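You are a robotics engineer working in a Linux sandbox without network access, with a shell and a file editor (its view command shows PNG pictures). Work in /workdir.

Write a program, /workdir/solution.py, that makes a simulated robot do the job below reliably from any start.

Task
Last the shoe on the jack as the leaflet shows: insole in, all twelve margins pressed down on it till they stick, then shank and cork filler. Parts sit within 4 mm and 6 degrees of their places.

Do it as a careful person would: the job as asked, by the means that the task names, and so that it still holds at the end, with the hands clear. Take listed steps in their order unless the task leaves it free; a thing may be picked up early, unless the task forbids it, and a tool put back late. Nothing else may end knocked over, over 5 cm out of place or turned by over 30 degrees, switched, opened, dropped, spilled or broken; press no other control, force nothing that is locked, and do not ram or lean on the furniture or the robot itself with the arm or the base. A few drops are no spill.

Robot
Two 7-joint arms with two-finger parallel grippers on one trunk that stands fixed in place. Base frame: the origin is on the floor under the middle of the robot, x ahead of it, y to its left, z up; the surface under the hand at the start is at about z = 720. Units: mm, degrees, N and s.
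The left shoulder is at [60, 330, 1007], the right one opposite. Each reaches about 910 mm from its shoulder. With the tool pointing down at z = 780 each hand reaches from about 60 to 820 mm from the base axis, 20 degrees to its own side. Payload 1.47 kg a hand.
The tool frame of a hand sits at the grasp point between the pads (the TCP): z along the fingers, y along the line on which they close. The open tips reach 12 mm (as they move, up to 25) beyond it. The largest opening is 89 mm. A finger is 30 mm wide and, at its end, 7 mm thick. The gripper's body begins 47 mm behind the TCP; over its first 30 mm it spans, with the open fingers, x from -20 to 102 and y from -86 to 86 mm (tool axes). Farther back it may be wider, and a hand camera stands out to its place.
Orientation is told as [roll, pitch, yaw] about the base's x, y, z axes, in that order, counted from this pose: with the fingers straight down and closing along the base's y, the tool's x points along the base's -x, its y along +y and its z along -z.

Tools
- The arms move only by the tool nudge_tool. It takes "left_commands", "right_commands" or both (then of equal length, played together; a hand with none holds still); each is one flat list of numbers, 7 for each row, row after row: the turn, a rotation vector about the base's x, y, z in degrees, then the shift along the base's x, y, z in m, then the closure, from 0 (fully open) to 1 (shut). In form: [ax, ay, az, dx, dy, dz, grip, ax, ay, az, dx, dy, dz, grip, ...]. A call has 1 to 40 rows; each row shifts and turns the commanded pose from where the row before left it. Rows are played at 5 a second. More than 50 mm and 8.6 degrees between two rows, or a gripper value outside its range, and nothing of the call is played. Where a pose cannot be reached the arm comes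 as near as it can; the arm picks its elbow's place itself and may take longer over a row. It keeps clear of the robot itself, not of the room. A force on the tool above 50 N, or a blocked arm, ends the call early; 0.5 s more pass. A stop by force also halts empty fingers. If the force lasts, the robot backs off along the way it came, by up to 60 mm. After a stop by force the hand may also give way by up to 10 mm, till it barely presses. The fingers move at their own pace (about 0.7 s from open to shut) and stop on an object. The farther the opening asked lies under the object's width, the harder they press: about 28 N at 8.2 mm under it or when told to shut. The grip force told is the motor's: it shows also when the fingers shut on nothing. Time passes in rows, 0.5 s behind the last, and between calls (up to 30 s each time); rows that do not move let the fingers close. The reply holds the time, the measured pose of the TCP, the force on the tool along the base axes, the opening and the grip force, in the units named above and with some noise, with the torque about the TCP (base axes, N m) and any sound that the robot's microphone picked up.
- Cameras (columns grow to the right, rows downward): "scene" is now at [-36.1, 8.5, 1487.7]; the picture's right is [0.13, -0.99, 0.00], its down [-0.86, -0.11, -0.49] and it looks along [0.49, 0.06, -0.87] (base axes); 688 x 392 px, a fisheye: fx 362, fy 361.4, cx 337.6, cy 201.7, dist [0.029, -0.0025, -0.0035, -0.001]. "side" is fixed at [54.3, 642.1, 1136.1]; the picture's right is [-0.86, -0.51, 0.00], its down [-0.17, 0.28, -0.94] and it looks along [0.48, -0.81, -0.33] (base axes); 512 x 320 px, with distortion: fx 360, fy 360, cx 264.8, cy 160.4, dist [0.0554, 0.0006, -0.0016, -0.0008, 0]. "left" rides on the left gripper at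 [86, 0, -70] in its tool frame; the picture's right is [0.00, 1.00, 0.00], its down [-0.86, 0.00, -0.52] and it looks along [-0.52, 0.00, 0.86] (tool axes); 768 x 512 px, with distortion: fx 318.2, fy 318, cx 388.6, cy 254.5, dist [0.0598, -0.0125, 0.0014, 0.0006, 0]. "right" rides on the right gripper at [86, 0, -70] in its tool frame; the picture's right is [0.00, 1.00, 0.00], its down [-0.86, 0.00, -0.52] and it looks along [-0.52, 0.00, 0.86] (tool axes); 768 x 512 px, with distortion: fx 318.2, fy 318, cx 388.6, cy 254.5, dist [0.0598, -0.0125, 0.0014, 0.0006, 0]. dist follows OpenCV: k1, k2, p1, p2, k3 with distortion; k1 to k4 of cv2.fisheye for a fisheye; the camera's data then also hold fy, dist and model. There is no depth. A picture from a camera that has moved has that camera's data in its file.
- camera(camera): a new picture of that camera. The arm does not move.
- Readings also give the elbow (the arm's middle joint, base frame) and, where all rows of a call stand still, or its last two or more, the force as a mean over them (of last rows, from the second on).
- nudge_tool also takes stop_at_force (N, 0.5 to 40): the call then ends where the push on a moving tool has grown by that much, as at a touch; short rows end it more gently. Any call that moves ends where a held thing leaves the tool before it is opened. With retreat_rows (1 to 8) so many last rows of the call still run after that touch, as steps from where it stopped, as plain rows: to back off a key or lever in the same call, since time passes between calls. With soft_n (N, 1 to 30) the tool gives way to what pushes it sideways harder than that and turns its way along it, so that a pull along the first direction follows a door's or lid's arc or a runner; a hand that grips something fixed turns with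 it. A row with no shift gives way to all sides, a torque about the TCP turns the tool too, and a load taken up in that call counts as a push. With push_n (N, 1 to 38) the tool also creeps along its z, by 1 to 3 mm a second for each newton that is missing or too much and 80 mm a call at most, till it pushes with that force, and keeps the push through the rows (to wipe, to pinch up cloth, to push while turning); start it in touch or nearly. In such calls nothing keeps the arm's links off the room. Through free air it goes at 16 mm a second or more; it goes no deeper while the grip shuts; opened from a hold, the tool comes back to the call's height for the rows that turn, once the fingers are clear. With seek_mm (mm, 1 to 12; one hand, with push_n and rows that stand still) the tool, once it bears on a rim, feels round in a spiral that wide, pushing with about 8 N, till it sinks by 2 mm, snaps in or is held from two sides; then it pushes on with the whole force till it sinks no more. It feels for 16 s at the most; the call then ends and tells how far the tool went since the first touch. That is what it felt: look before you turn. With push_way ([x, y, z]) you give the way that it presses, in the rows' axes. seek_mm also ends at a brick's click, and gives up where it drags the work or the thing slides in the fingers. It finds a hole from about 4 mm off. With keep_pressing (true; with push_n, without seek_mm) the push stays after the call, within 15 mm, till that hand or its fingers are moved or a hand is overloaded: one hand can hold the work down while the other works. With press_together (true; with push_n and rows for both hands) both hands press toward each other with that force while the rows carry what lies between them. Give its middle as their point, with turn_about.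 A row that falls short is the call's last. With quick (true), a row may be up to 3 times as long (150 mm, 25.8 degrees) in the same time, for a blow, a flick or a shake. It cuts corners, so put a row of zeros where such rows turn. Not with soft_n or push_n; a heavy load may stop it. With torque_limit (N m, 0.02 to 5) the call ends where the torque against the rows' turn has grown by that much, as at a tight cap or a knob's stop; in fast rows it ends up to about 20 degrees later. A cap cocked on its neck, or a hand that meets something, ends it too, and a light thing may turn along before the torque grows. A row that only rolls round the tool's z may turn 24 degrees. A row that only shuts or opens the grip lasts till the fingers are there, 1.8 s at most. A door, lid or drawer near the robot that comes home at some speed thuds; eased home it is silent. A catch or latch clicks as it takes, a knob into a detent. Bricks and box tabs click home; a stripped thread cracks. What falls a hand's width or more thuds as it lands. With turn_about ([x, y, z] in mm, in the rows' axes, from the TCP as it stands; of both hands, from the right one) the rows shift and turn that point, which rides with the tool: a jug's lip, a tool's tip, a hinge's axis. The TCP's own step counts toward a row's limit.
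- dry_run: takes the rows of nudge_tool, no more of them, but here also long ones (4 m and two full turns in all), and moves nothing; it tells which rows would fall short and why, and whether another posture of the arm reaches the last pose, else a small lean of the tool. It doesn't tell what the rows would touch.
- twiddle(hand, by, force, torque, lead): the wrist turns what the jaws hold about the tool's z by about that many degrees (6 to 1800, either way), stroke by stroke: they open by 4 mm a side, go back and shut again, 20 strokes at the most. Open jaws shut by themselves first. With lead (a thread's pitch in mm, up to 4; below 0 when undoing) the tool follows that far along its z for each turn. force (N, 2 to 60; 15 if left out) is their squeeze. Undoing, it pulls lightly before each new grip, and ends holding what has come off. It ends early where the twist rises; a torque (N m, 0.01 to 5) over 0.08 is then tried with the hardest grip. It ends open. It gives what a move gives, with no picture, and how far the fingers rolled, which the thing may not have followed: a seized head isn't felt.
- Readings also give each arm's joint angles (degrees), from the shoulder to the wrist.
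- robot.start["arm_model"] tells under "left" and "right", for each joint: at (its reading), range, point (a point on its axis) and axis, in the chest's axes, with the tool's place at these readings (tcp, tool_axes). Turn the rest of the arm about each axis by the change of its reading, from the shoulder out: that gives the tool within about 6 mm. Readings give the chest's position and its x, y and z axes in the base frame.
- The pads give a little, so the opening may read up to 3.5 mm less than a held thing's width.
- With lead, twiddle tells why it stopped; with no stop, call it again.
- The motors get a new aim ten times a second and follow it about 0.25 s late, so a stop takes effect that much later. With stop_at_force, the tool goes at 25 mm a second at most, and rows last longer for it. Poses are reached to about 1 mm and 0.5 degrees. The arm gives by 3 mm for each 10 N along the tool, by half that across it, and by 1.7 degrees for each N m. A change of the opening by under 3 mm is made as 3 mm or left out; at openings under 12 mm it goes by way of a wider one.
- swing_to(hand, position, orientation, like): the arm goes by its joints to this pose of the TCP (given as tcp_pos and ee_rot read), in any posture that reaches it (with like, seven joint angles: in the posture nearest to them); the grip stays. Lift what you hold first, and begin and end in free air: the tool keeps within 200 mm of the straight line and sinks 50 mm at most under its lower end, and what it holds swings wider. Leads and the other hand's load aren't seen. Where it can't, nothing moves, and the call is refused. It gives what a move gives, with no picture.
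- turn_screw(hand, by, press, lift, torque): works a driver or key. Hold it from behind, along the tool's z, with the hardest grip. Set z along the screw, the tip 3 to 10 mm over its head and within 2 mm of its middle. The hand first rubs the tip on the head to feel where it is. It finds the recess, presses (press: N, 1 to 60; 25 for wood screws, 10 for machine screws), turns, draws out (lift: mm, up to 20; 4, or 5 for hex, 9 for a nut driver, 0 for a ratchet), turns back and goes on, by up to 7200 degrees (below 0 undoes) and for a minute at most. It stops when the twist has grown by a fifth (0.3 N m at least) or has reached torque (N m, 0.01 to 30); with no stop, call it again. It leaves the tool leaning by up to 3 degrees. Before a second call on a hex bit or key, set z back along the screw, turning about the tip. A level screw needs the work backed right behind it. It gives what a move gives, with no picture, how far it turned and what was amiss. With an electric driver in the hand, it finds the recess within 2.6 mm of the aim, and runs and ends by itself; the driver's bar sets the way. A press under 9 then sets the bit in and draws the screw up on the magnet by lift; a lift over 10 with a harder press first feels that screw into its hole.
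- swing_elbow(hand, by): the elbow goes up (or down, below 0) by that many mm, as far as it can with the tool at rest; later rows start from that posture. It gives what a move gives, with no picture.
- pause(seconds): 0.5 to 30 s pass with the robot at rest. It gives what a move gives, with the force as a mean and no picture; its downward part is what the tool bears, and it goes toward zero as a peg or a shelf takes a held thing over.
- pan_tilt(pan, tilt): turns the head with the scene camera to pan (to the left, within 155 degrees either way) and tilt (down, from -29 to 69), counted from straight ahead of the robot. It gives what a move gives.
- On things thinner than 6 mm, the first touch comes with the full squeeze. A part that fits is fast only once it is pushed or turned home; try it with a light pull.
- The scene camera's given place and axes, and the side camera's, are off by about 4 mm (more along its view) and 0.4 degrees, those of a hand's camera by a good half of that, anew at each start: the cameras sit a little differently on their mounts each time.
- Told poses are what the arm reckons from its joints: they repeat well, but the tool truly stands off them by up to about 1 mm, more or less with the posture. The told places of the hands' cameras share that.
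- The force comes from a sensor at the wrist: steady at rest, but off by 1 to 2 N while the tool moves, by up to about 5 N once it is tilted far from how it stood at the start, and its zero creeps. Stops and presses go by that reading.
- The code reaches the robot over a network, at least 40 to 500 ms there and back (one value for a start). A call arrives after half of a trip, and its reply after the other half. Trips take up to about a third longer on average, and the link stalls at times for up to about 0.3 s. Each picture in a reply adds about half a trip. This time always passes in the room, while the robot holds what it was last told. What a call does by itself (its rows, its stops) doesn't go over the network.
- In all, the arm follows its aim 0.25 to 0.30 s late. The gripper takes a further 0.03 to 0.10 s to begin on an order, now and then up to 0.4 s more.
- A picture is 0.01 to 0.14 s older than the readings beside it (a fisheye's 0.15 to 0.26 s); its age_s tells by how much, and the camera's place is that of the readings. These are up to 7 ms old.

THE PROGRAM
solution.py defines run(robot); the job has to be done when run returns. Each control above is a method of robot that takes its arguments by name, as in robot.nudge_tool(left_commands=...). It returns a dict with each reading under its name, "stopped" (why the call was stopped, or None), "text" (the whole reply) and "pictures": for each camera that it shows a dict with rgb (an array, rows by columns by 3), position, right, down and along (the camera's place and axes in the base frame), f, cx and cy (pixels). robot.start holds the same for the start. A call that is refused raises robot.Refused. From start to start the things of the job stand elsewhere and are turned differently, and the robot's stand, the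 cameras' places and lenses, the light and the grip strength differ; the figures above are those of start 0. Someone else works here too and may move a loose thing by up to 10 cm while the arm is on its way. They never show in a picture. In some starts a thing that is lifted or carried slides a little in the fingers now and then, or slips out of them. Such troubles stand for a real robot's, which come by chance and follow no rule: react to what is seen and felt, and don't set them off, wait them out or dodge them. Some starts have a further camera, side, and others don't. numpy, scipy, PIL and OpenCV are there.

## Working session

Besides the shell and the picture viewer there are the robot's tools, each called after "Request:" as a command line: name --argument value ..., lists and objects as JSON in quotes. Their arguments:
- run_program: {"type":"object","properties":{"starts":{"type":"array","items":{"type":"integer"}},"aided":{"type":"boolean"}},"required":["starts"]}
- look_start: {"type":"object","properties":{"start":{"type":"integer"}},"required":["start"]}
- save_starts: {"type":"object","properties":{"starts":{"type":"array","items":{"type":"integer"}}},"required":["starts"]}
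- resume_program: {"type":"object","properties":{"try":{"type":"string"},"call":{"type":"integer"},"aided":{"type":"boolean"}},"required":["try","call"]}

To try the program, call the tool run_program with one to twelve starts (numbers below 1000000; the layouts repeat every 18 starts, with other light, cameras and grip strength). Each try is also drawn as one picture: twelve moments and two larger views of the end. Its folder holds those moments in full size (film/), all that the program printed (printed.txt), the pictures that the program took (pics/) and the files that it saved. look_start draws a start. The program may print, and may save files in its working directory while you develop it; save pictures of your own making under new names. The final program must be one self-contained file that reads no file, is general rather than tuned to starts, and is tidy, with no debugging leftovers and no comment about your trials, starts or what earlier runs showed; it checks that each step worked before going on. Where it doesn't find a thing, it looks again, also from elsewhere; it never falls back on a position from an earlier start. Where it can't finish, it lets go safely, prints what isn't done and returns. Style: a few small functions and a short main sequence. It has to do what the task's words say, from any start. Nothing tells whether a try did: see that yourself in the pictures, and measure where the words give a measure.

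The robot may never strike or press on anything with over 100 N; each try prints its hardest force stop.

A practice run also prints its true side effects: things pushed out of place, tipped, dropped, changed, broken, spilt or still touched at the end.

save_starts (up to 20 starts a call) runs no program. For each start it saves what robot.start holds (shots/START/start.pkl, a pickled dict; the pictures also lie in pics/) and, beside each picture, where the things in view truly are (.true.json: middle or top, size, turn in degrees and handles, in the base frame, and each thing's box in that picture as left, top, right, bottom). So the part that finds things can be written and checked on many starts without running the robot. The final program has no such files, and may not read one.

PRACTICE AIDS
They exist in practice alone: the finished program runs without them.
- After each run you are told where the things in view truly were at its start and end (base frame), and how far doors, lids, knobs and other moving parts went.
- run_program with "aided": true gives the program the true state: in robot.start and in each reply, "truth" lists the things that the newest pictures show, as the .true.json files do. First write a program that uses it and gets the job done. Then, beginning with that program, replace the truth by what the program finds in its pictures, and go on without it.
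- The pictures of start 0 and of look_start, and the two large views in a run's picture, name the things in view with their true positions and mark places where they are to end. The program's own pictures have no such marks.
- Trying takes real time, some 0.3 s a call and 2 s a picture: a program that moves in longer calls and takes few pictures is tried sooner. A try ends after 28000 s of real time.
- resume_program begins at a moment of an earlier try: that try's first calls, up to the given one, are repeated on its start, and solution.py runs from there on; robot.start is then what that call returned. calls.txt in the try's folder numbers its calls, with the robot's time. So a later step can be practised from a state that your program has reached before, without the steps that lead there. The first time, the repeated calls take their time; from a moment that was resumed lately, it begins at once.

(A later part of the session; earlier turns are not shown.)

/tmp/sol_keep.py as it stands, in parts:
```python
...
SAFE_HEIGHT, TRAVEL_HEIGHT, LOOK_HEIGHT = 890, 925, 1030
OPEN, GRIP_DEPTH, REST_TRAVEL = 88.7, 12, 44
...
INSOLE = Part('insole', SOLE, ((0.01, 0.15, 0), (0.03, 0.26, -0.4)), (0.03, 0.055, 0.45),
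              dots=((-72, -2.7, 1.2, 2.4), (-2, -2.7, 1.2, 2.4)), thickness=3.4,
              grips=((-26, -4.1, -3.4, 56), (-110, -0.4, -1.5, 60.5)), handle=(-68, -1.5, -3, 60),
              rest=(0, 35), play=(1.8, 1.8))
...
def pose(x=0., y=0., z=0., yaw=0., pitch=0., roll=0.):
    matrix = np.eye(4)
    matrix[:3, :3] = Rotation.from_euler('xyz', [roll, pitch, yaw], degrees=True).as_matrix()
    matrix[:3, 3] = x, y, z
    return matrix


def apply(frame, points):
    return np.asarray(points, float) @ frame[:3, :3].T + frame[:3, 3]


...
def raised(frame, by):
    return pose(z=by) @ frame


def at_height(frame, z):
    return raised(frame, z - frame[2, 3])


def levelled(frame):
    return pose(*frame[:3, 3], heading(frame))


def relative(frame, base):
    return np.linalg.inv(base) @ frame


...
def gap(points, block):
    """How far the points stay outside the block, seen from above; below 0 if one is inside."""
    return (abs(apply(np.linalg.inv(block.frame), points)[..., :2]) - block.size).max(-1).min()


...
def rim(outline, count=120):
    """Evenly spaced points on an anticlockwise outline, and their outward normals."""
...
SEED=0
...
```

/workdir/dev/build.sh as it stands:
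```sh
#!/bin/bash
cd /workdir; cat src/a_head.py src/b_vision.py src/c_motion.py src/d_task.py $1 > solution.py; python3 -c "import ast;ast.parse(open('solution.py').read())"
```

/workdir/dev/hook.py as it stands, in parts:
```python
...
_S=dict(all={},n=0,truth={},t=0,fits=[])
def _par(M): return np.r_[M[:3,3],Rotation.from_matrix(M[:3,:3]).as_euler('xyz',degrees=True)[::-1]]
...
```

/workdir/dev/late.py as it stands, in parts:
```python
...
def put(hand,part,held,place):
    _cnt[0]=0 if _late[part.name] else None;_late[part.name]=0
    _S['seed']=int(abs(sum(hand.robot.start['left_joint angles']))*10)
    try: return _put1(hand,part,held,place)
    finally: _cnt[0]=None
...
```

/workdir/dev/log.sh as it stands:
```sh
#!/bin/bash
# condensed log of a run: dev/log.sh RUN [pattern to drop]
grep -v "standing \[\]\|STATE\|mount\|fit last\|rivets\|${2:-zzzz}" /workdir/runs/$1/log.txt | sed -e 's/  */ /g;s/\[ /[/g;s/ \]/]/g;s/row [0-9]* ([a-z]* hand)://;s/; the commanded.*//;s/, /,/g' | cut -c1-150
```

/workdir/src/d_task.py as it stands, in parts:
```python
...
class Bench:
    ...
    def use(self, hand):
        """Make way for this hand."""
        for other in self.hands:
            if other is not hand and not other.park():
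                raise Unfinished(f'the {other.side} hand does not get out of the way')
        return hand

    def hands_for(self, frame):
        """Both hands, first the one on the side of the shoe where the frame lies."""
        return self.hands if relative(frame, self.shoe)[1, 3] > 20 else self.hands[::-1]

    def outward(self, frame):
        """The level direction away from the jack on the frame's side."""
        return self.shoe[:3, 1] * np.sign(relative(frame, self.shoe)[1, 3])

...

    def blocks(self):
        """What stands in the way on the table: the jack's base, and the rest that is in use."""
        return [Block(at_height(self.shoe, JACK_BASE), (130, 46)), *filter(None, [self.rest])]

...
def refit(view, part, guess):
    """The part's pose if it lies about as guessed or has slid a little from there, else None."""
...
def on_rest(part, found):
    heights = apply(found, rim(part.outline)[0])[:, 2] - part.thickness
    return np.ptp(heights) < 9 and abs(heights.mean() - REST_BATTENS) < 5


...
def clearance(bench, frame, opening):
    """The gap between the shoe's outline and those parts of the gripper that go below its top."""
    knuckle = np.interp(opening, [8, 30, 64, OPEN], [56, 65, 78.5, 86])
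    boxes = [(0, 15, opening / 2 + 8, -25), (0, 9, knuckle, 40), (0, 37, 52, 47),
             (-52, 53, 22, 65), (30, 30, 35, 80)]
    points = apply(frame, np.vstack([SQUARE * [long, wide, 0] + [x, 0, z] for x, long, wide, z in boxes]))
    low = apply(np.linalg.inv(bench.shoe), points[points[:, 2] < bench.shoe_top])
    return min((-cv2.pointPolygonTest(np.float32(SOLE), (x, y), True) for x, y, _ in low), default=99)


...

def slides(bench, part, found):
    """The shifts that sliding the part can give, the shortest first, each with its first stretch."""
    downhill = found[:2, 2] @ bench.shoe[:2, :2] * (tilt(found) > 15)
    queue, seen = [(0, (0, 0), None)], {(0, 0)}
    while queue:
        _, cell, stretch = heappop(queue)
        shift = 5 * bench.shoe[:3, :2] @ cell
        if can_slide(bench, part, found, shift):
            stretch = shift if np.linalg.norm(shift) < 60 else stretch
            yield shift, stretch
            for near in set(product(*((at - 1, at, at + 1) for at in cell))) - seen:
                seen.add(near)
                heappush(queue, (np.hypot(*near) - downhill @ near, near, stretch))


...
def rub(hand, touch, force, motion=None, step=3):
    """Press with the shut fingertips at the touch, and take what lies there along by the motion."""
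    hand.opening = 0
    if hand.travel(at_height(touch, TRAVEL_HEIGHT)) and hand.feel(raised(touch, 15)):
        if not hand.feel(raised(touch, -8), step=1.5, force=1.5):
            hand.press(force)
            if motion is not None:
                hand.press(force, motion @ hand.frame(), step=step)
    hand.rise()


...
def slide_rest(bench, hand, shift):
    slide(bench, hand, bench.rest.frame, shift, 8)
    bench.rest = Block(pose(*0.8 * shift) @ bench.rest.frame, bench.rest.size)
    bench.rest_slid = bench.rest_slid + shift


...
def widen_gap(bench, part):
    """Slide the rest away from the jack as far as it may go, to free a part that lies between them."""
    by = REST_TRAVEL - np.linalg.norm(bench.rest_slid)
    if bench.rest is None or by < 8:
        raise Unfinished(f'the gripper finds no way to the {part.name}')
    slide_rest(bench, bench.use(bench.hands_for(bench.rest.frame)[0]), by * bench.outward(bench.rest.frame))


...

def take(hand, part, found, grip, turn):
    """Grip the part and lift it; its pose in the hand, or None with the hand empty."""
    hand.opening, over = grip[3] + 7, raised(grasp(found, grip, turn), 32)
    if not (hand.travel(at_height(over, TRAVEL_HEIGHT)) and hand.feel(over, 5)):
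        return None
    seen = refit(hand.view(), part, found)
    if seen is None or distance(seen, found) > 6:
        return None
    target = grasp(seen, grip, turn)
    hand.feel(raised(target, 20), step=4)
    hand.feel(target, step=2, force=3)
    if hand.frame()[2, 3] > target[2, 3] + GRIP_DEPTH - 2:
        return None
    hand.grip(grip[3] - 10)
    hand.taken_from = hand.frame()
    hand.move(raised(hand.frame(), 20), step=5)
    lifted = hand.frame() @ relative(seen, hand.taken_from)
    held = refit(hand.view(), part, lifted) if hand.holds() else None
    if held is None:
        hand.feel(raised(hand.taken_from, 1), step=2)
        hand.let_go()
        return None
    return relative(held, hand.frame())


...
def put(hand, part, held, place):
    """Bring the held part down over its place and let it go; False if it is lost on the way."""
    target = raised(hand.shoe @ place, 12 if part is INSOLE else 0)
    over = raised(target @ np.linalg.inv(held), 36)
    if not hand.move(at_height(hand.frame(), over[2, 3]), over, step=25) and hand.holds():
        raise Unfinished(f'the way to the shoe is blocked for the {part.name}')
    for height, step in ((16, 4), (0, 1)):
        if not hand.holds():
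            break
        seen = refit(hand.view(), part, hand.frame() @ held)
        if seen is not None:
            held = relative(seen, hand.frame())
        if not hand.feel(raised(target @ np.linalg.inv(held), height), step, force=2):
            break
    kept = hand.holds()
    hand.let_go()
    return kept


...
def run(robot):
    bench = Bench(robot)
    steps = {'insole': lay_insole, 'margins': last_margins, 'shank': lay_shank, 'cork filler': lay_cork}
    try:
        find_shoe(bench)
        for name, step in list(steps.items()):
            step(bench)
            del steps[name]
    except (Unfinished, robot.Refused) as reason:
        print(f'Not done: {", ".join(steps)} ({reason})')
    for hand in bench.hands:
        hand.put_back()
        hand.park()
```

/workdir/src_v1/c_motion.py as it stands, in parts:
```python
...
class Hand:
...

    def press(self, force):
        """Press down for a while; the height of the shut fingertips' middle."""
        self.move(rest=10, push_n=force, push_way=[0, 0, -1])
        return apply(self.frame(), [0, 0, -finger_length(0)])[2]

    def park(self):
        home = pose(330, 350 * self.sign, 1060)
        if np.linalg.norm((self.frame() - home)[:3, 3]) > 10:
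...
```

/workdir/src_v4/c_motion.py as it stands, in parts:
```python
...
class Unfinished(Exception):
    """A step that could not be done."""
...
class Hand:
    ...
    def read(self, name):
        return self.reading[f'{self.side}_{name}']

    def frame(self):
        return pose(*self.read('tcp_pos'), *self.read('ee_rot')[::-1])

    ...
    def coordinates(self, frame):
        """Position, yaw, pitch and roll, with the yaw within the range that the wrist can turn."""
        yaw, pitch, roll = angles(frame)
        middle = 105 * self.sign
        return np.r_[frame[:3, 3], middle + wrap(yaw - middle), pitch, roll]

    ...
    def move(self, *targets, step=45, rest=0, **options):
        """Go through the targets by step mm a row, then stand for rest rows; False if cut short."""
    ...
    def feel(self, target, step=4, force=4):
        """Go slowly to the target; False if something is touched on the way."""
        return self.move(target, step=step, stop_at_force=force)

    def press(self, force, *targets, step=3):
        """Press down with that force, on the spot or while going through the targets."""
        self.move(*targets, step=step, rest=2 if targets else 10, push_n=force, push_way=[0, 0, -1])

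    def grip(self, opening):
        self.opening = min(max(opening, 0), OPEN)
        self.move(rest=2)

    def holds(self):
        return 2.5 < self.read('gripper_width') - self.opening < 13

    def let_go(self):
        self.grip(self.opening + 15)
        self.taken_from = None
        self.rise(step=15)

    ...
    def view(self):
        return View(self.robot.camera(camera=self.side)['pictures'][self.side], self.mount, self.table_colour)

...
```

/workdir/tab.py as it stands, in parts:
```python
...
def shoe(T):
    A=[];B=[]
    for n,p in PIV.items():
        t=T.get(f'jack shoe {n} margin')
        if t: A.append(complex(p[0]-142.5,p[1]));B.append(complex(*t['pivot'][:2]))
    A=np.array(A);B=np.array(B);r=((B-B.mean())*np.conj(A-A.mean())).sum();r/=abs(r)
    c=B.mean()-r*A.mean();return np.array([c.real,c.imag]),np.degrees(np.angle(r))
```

View /tmp/a.png

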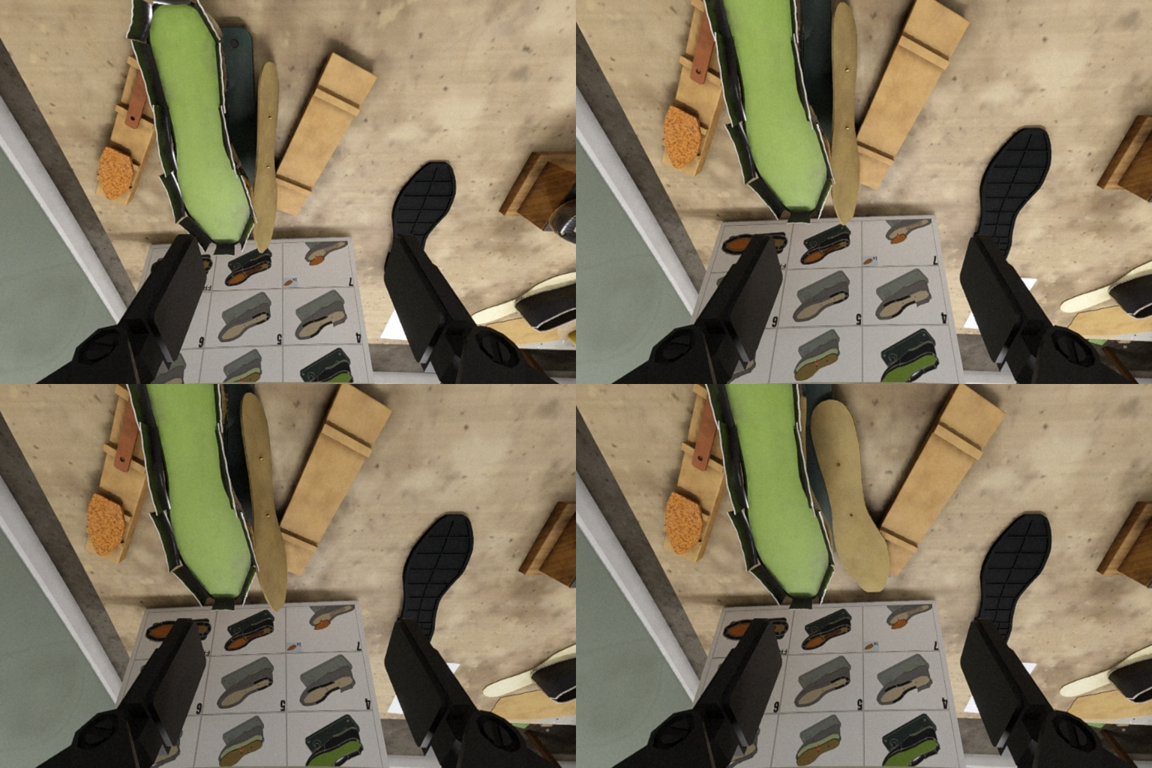

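```bash
cd /workdir && bash dev/log.sh 037_start9 "refit" | awk '$1>=208' | grep -v "^ [0-9]* t .*w 0.0" | cut -c1-135 | head -60
```

```text
211 rub [568.2 127.7 766.8 -0. 0. 0.] 3 [-35. 0. 0. 0. 0. 0.]
217 recognise insole up [602.2 112.7 740.9 -23.1 -6.9 12.8] shares 0.98 0.42 2 true [603.0,113.0,744.0] yaw -23.0 tilt 14
218 plan left -110 0 shift [-35. -0.] at [40.3 88. -23.] clear 26.5 
225 rub [568.4 127.1 761.5 -0. 0. 0.] 3 [-35. 0. 0. 0. 0. 0.]
231 recognise insole up [595.6 111.7 743.1 -25.3 -6.2 11.4] shares 0.93 0.46 2 true [597.0,112.0,743.0] yaw -25.0 tilt 12
232 plan left -110 0 shift [-50. 5.] at [33.8 87.1 -25.2] clear 30.5 
239 rub [562.4 127.5 764.1 -0. 0. 0.] 3 [-50. 5. 0. 0. 0. 0.]
245 recognise insole up [590.2 110.7 731.2 -27.2 -2.8 -7.1] shares 0.92 0.43 2 true [591.0,111.0,733.0] yaw -27.0 tilt 7
246 plan left -110 0 shift [-50. 5.] at [28.3 86. -27.1] clear 31.6 
253 rub [557.3 127.5 754.4 -20. 0. 0.] 3 [-50. 5. 0. 0. 0. 0.]
259 recognise insole up [550.4 113.9 733.4 -25.3 -2.6 -6.4] shares 0.95 0.40 2 true [552.0,114.0,733.0] yaw -25.0 tilt 7
260 plan left -110 0 shift None at [-11.5 89.2 -25.2] clear 36.8 
263 fit insole [551.8 113.4 730.7 -25.3 -2.7 -5.7] share 1.00 true [552.0,114.0,733.0] yaw -25.0 tilt 7
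 265 t 522.3 left [453.4,160.1,739.2] [0.0,-0.2,-27.0] F [0.4,0.6,0.5] w 68.0  touch 
268 fit insole [552. 113.2 748.3 -24.9 -2.8 -6.2] share 0.74 true [551.0,114.0,750.0] yaw -25.0 tilt 7
268 took insole w 60.3 [109.6 2.9 -10.9 2. -2.7 -6.2]
 269 t 530.8 left [453.1,24.2,901.2] [6.2,3.1,-1.8] F [0.4,0.6,-0.3] w 50.8  the held thing left the tool
271 put insole False place [562.5 24.7 837.4 -0. 0. 0.]
279 recognise insole up [445.1 172.6 731.1 131.6 3.1 3.6] shares 0.74 0.53 18 true [446.0,174.0,731.0] yaw 132.0 tilt 4
287 recognise insole up [444.4 173.6 731.3 131.9 2.3 1.8] shares 0.98 0.46 2 true [446.0,174.0,731.0] yaw 132.0 tilt 4
288 plan left -26 0 shift None at [-117.5 148.8 132.] clear 12.0 
291 fit insole [445.6 173.9 729.2 131.9 2.9 2.9] share 1.00 true [446.0,174.0,731.0] yaw 132.0 tilt 4
 293 t 579.2 left [466.7,157.6,740.4] [0.0,0.1,128.3] F [0.4,0.2,0.3] w 62.9  touch 
296 fit insole [445.4 175.4 747.8 131.4 2.9 2.9] share 0.86 true [446.0,175.0,750.0] yaw 132.0 tilt 4
296 took insole w 56.0 [26.7 5.1 -12.7 3.1 2.7 2.9]
298 fit insole [561.9 24.3 884.5 0. -0.3 -0.3] share 0.78 true [562.0,24.0,886.0] yaw 0.0 tilt 0
300 fit insole [562.1 24. 865.8 0. 0.3 0.4] share 0.80 true [563.0,24.0,867.0] yaw 0.0 tilt 0
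 301 t 595.6 left [535.5,20.7,874.3] [-2.4,-2.5,-2.8] F [0.4,0.1,0.5] w 56.0  touch 
303 put insole True place [562.5 24.7 837.4 -0. 0. 0.]
306 fit insole [561.1 24.4 840.7 -0.7 1.2 6.7] share 0.91 true [562.0,24.0,843.0] yaw -1.0 tilt 6
312 rub [561.1 24.4 865.7 -2.8 0. 0.] 2.5 [1.8 0.4 -0. 0.7 0. -0.]
315 fit insole [561.1 24. 840.5 -0.7 1.1 6.6] share 0.90 true [562.0,24.0,843.0] yaw -1.0 tilt 6
321 rub [561.1 24. 865.5 -2.8 0. 0.] 2.5 [3. 1.5 -0. 0.7 0. -0.]
324 fit insole [562.8 24.2 841.5 -0.7 1.1 6.5] share 0.92 true [564.0,24.0,843.0] yaw -1.0 tilt 6
330 rub [562.8 24.2 866.5 -2.8 0. 0.] 2.5 [-1.3 2.1 -0. 0.6 0. -0.]
333 fit insole [562.7 24.2 840.4 -0.7 1.2 6.9] share 0.93 true [564.0,24.0,843.0] yaw -1.0 tilt 6
339 rub [562.7 24.2 865.4 -2.8 0. 0.] 2.5 [-1. 2.7 -0. 0.6 0. -0.]
342 fit insole [562.8 24.2 840.7 -0.6 1.3 7.] share 0.94 true [564.0,24.0,843.0] yaw -1.0 tilt 6
348 rub [562.8 24.2 865.7 -2.8 0. 0.] 2.5 [-1.8 2.5 -0. 0.6 0. -0.]
351 fit insole [561.8 25.2 840.4 -0.7 1.2 6.5] share 0.92 true [563.0,25.0,843.0] yaw -1.0 tilt 6
351 settle insole False
359 recognise insole up [562.2 25.3 841. -0.6 1. 4.6] shares 0.86 0.44 18 true [563.0,25.0,843.0] yaw -1.0 tilt 6
360 plan right -26 0 shift None at [0.5 0.6 -0.5] clear -26.1 
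363 fit insole [561.3 25.4 841.5 -0.9 0.8 6.7] share 0.90 true [563.0,25.0,843.0] yaw -1.0 tilt 6
 364 t 705.0 right [535.8,21.8,873.7] [0.0,0.0,-4.4] F [-0.4,-0.4,1.9] w 63.1  touch 
 365 t 706.2 right [535.8,21.7,873.7] [0.0,0.0,-4.4] F [-0.4,-0.4,1.8] w 63.1  touch 
365 took insole w 63.1 None
371 recognise insole up [562.4 25.1 842.6 -0.4 1.6 4.2] shares 0.87 0.38 18 true [563.0,25.0,843.0] yaw -1.0 tilt 6
372 plan right -26 0 shift None at [0.7 0.4 -0.3] clear -26.4 
375 fit insole [561.7 25.3 841.6 -0.9 0.8 6.5] share 0.90 true [563.0,25.0,843.0] yaw -1.0 tilt 6
 376 t 729.1 right [536.3,20.7,874.0] [-0.4,0.1,-4.1] F [-0.1,-0.3,1.9] w 63.1  touch 
 377 t 730.4 right [536.3,20.6,873.8] [-0.4,0.1,-4.1] F [-0.3,-0.4,1.9] w 63.1  touch 
377 took insole w 63.1 None
383 recognise insole up [561. 25.2 842. -0.7 1. 4.2] shares 0.93 0.36 18 true [563.0,25.0,843.0] yaw -1.0 tilt 6
384 plan right -26 0 shift None at [-0.8 0.5 -0.7] clear -26.1 stuck
390 rub [561. 25.2 867. -0.1 0. 0.] 2.5 [1.8 -0.3 -0. 0.5 0. 0.]
393 fit insole [562.3 25.7 841.5 -0.5 0.8 6.6] share 0.93 true [563.0,25.0,843.0] yaw 0.0 tilt 6
399 rub [562.3 25.7 866.5 -0. 0. 0.] 2.5 [0.7 -1.1 -0. 0.3 0. 0.]
402 fit insole [562.3 24.9 841.3 -0.6 0.8 6.4] share 0.94 true [563.0,25.0,843.0] yaw 0.0 tilt 6
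408 rub [562.3 24.9 866.3 -0. 0. 0.] 2.5 [1.1 0.1 -0. 0.3 0. 0.]
```

```bash
cd /workdir && for d in runs/03[3-7]_start*; do if grep -q "plan [a-z]* -110 .*shift None" $d/log.txt 2>/dev/null; then echo == $d; grep -A14 "plan [a-z]* -110 .*shift None" $d/log.txt | grep -E "took|refit|left the" | sed -e 's/  */ /g' | cut -c1-110; fi; done; ls runs/037_start9/film
```

```text
== runs/033_start10015
50 refit insole [ 0.9 -0.7 -0. -0. -0.2 0.3]
55 refit insole [ 1.2 -0.8 -0.8 0.8 0.3 0.2]
55 took insole w 60.4 [110.2 3.7 -11.8 2.3 0.3 0.5]
57 refit insole [-0.1 0.4 0.3 -0.1 -0.4 -0.2]
59 refit insole [-0.3 0.3 0.2 0.2 0.3 0.3]
65 refit insole [-0.8 -0.5 -4.6 -0.1 -0.5 3.8]
== runs/033_start10020
39 refit insole [ 0.5 -0.8 -0.3 -0. 0.1 -0.6]
44 refit insole [ 1.4 -0.6 -0.1 0.7 -0.2 -0.1]
44 took insole w 60.3 [111. 3.5 -9.9 2.1 -0.5 0.4]
46 refit insole [-1.2 -0.2 0.2 -0.2 -0. -0.8]
48 refit insole [ 0.4 -0.1 -0.4 -0.2 -0.1 0.5]
54 refit insole [-0.1 -0. -2.9 -0.2 -0.3 3.5]
== runs/034_start10021
38 refit insole [ 0.4 -0.2 0.2 -0.1 0.2 -0.4]
43 refit insole [ 1.3 -0.6 0.1 0.2 -0.3 0.2]
43 took insole w 60.5 [111. 3.9 -10.3 2.1 -0.4 0.1]
45 refit insole [-0.2 0.9 -0.7 0. 0.3 0. ]
47 refit insole [-0.2 -0.7 -0.4 -0.1 0.1 0.1]
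53 refit insole [-1.5 0.2 -3.6 -0. -1.1 0.2]
== runs/035_start12
39 refit insole [-0.1 1.5 -3. 0.1 0.4 -0.9]
44 refit insole [ 1.2 -0.3 -0.8 -0.4 -0.4 0.6]
44 took insole w 60.5 [110.3 1.2 -11.9 0.8 0.2 0.3]
46 refit insole [-1. 0. 0.5 -0.1 -0. -0.8]
48 refit insole [-0.1 0.5 0.1 0.1 -0.2 0.4]
54 refit insole [-1.1 0.6 -3.9 -0. -0.6 2.6]
== runs/036_start12
39 refit insole [ 0.1 1.5 -3. 0. 0.3 -0.5]
44 refit insole [ 1.4 0.7 -0.2 -0.1 -0.2 0.6]
44 took insole w 60.5 [111. 2.4 -11.6 1.2 0.2 0.3]
46 refit insole [-1.2 -0.6 0.3 -0.2 0.1 -0.5]
48 refit insole [ 1.2 -0.2 -0.2 -0. -0.1 -0.1]
54 refit insole [-1.1 -0. -3.4 -0.2 -0.3 3.7]
== runs/036_start7
48 refit insole [ 0.1 -0.2 -1.1 -0.1 0.2 -0.1]
53 refit insole [ 0.9 0. -1.9 0.1 0.4 0.2]
53 took insole w 60.5 [111.1 3.2 -12. 1.6 0.8 0. ]
55 refit insole [-0.7 0.5 1.9 -0.1 -1.2 -0. ]
57 refit insole [ 0.1 -0.5 0.3 -0. -0. 0.1]
63 refit insole [-0.6 0. -3.5 0.1 -1.1 0.3]
== runs/037_start1
101 refit insole [ 0.6 0.1 -0.9 0.1 0.2 -2.4]
106 refit insole [ 0.2 -0.3 -0.8 0.3 0.4 0.1]
106 took insole w 59.5 [110. -2.9 -8.8 -1.3 1.9 -12. ]
110 refit insole [-1.5 -1.3 -0. -0. 0.6 0.5]
119 refit insole [ 0.8 -0.7 -3.1 -0.2 0.6 -0.2]
121 refit insole [-0.4 0.2 0.8 0. 0.1 1. ]
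== runs/037_start12
39 refit insole [-0.5 1.6 -2.6 0.1 0.3 -0.5]
44 refit insole [ 2.1 -0.6 -0.2 -0.2 -0.3 0.6]
44 took insole w 60.5 [111. 2. -11.3 1.4 0.1 0.3]
== runs/037_start9
263 refit insole [ 1.4 0.5 -2.7 -0.1 -0.1 0.6]
268 refit insole [ 0. -1.3 -0.1 0.2 -0.2 -0.4]
268 took insole w 60.3 [109.6 2.9 -10.9 2. -2.7 -6.2]
 269 t 530.8 left [453.1, 24.2, 901.2] [6.2, 3.1, -1.8] F [0.4, 0.6, -0.3] w 50.8 row 12 (left hand): the held
291 refit insole [-0.6 -1.1 -2.1 -0.1 0.5 1.1]
00_0s.png
01_31s.png
02_52s.png
03_101s.png
04_157s.png
05_244s.png
06_306s.png
07_436s.png
08_621s.png
09_832s.png
10_926s.png
11_995s.png
```

```bash
cd /workdir && python3 - <<'E'
def edit(p,pairs):
    s=open(p).read()
    for a,b in pairs:
        assert s.count(a)==1,(a,s.count(a));s=s.replace(a,b)
    open(p,'w').write(s)
edit('src/c_motion.py',[('''    def press(self, force, *targets, step=3):
        """Press down with that force, on the spot or while going through the targets."""
        self.move(*targets, step=step, rest=2 if targets else 10, push_n=force, push_way=[0, 0, -1])
''','''    def press(self, force):
        self.move(rest=10, push_n=force, push_way=[0, 0, -1])

    def drag(self, target, force, step):
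        """Go to the target while pressing down with that force; stop where something is in the way."""
        self.move(target, step=step, rest=2, push_n=force, push_way=[0, 0, -1], stop_at_force=14)
''')])
edit('src/d_task.py',[
('hand.press(force, motion @ hand.frame(), step=step)','hand.drag(motion @ hand.frame(), force, step)'),
('(0, 15, opening / 2 + 8, -25)','(0, 15, opening / 2 + 8, -8)'),
('''    def blocks(self):''','''    def rest_leeway(self):
        """How much farther the rest may be slid."""
        return 0 if self.rest is None else REST_TRAVEL - np.linalg.norm(self.rest_slid)

    def blocks(self):'''),
('''def slides(bench, part, found):
    """The shifts that sliding the part can give, the shortest first, each with its first stretch."""
''','''def trapped(bench, part, found):
    """Whether the part has fallen between the jack and a rest that may still be slid away."""
    return (bench.rest_leeway() > 8 and not on_rest(part, found)
            and (bench.rest.frame - found)[:3, 3] @ bench.outward(found) > 0
            and gap(apply(found, rim(part.outline)[0]), bench.rest) < 30)


def slides(bench, part, found):
    """The shifts that sliding the part can give, the shortest first, each with its first stretch."""
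'''),
('''    queue, seen = [(0, (0, 0), None)], {(0, 0)}
''','''    queue, seen = [] if trapped(bench, part, found) else [(0, (0, 0), None)], {(0, 0)}
'''),
('''    by = REST_TRAVEL - np.linalg.norm(bench.rest_slid)
    if bench.rest is None or by < 8:
        raise Unfinished(f'the gripper finds no way to the {part.name}')
    slide_rest(bench, bench.use(bench.hands_for(bench.rest.frame)[0]), by * bench.outward(bench.rest.frame))
''','''    if bench.rest_leeway() < 8:
        raise Unfinished(f'the gripper finds no way to the {part.name}')
    hand = bench.use(bench.hands_for(bench.rest.frame)[0])
    slide_rest(bench, hand, bench.rest_leeway() * bench.outward(bench.rest.frame))
'''),
('''def take(hand, part, found, grip, turn):''','''def in_hand(hand, part, held):
    """The held part's pose in the hand, measured anew; None if it is gone or has swung away."""
    seen = refit(hand.view(), part, hand.frame() @ held) if hand.holds() else None
    return None if seen is None else relative(seen, hand.frame())


def take(hand, part, found, grip, turn):'''),
('''    hand.taken_from = hand.frame()
    hand.move(raised(hand.frame(), 20), step=5)
    lifted = hand.frame() @ relative(seen, hand.taken_from)
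    held = refit(hand.view(), part, lifted) if hand.holds() else None
    if held is None:
        hand.feel(raised(hand.taken_from, 1), step=2)
        hand.let_go()
        return None
    return relative(held, hand.frame())
''','''    hand.taken_from, held = hand.frame(), relative(seen, hand.frame())
    for height, step in ((hand.frame()[2, 3] + 20, 5), (TRAVEL_HEIGHT, 25)):
        hand.move(at_height(hand.taken_from, height), step=step)
        held = in_hand(hand, part, held)
        if held is None:
            hand.feel(raised(hand.taken_from, 1), step=3)
            hand.let_go()
            break
    return held
'''),
('''    over = raised(target @ np.linalg.inv(held), 36)
    if not hand.move(at_height(hand.frame(), over[2, 3]), over, step=25) and hand.holds():
        raise Unfinished(f'the way to the shoe is blocked for the {part.name}')
    for height, step in ((16, 4), (0, 1)):
        if not hand.holds():
            break
        seen = refit(hand.view(), part, hand.frame() @ held)
        if seen is not None:
            held = relative(seen, hand.frame())
        if not hand.feel(raised(target @ np.linalg.inv(held), height), step, force=2):
            break
''','''    hand.move(levelled(hand.frame() @ held) @ np.linalg.inv(held), step=25)
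    if not hand.move(raised(target, 55) @ np.linalg.inv(held), step=25) and hand.holds():
        raise Unfinished(f'the way to the shoe is blocked for the {part.name}')
    for height, step in ((16, 4), (0, 1)):
        seen = in_hand(hand, part, held)
        held = held if seen is None else seen
        if not (hand.holds() and hand.feel(raised(target, height) @ np.linalg.inv(held), step, force=2)):
            break
'''),
])
E
cat > dev/drop.py <<'E'

# ---- simulated drops: the fingers are opened somewhere between the lift and the place
_put0=put;_rng=[None];_left={'insole':1,'shank':1,'cork filler':1}
def put(hand,part,held,place):
    if _rng[0] is None: _rng[0]=np.random.default_rng(int(abs(sum(hand.robot.start['left_joint angles']))*10)+SEED)
    if _left[part.name]>0 and hand.frame()[2,3]<930:
        _left[part.name]-=1
        over=raised(hand.shoe@place@np.linalg.inv(held),55+12*(part is INSOLE))
        A,B,C=(hand.coordinates(f) for f in(hand.taken_from,hand.frame(),over));l1=np.linalg.norm((B-A)[:3]);l2=np.linalg.norm((C-B)[:3]);s=_rng[0].uniform(0.3*l1,l1+l2)
        if s<l1: hand.move(pose(*A+(B-A)*s/l1),step=25)
        else: hand.move(pose(*B+(C-B)*(s-l1)/l2),step=25)
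        at=_par(relative(hand.frame()@held,hand.shoe))[:3]
        hand.grip(hand.opening+22);hand.move(rest=5);hand.let_go()
        print(_S['n'],'DROP',part.name,'at',at)
        return False
    return _put0(hand,part,held,place)
E
bash dev/build.sh dev/hook.py
```

```text
(no output)
```

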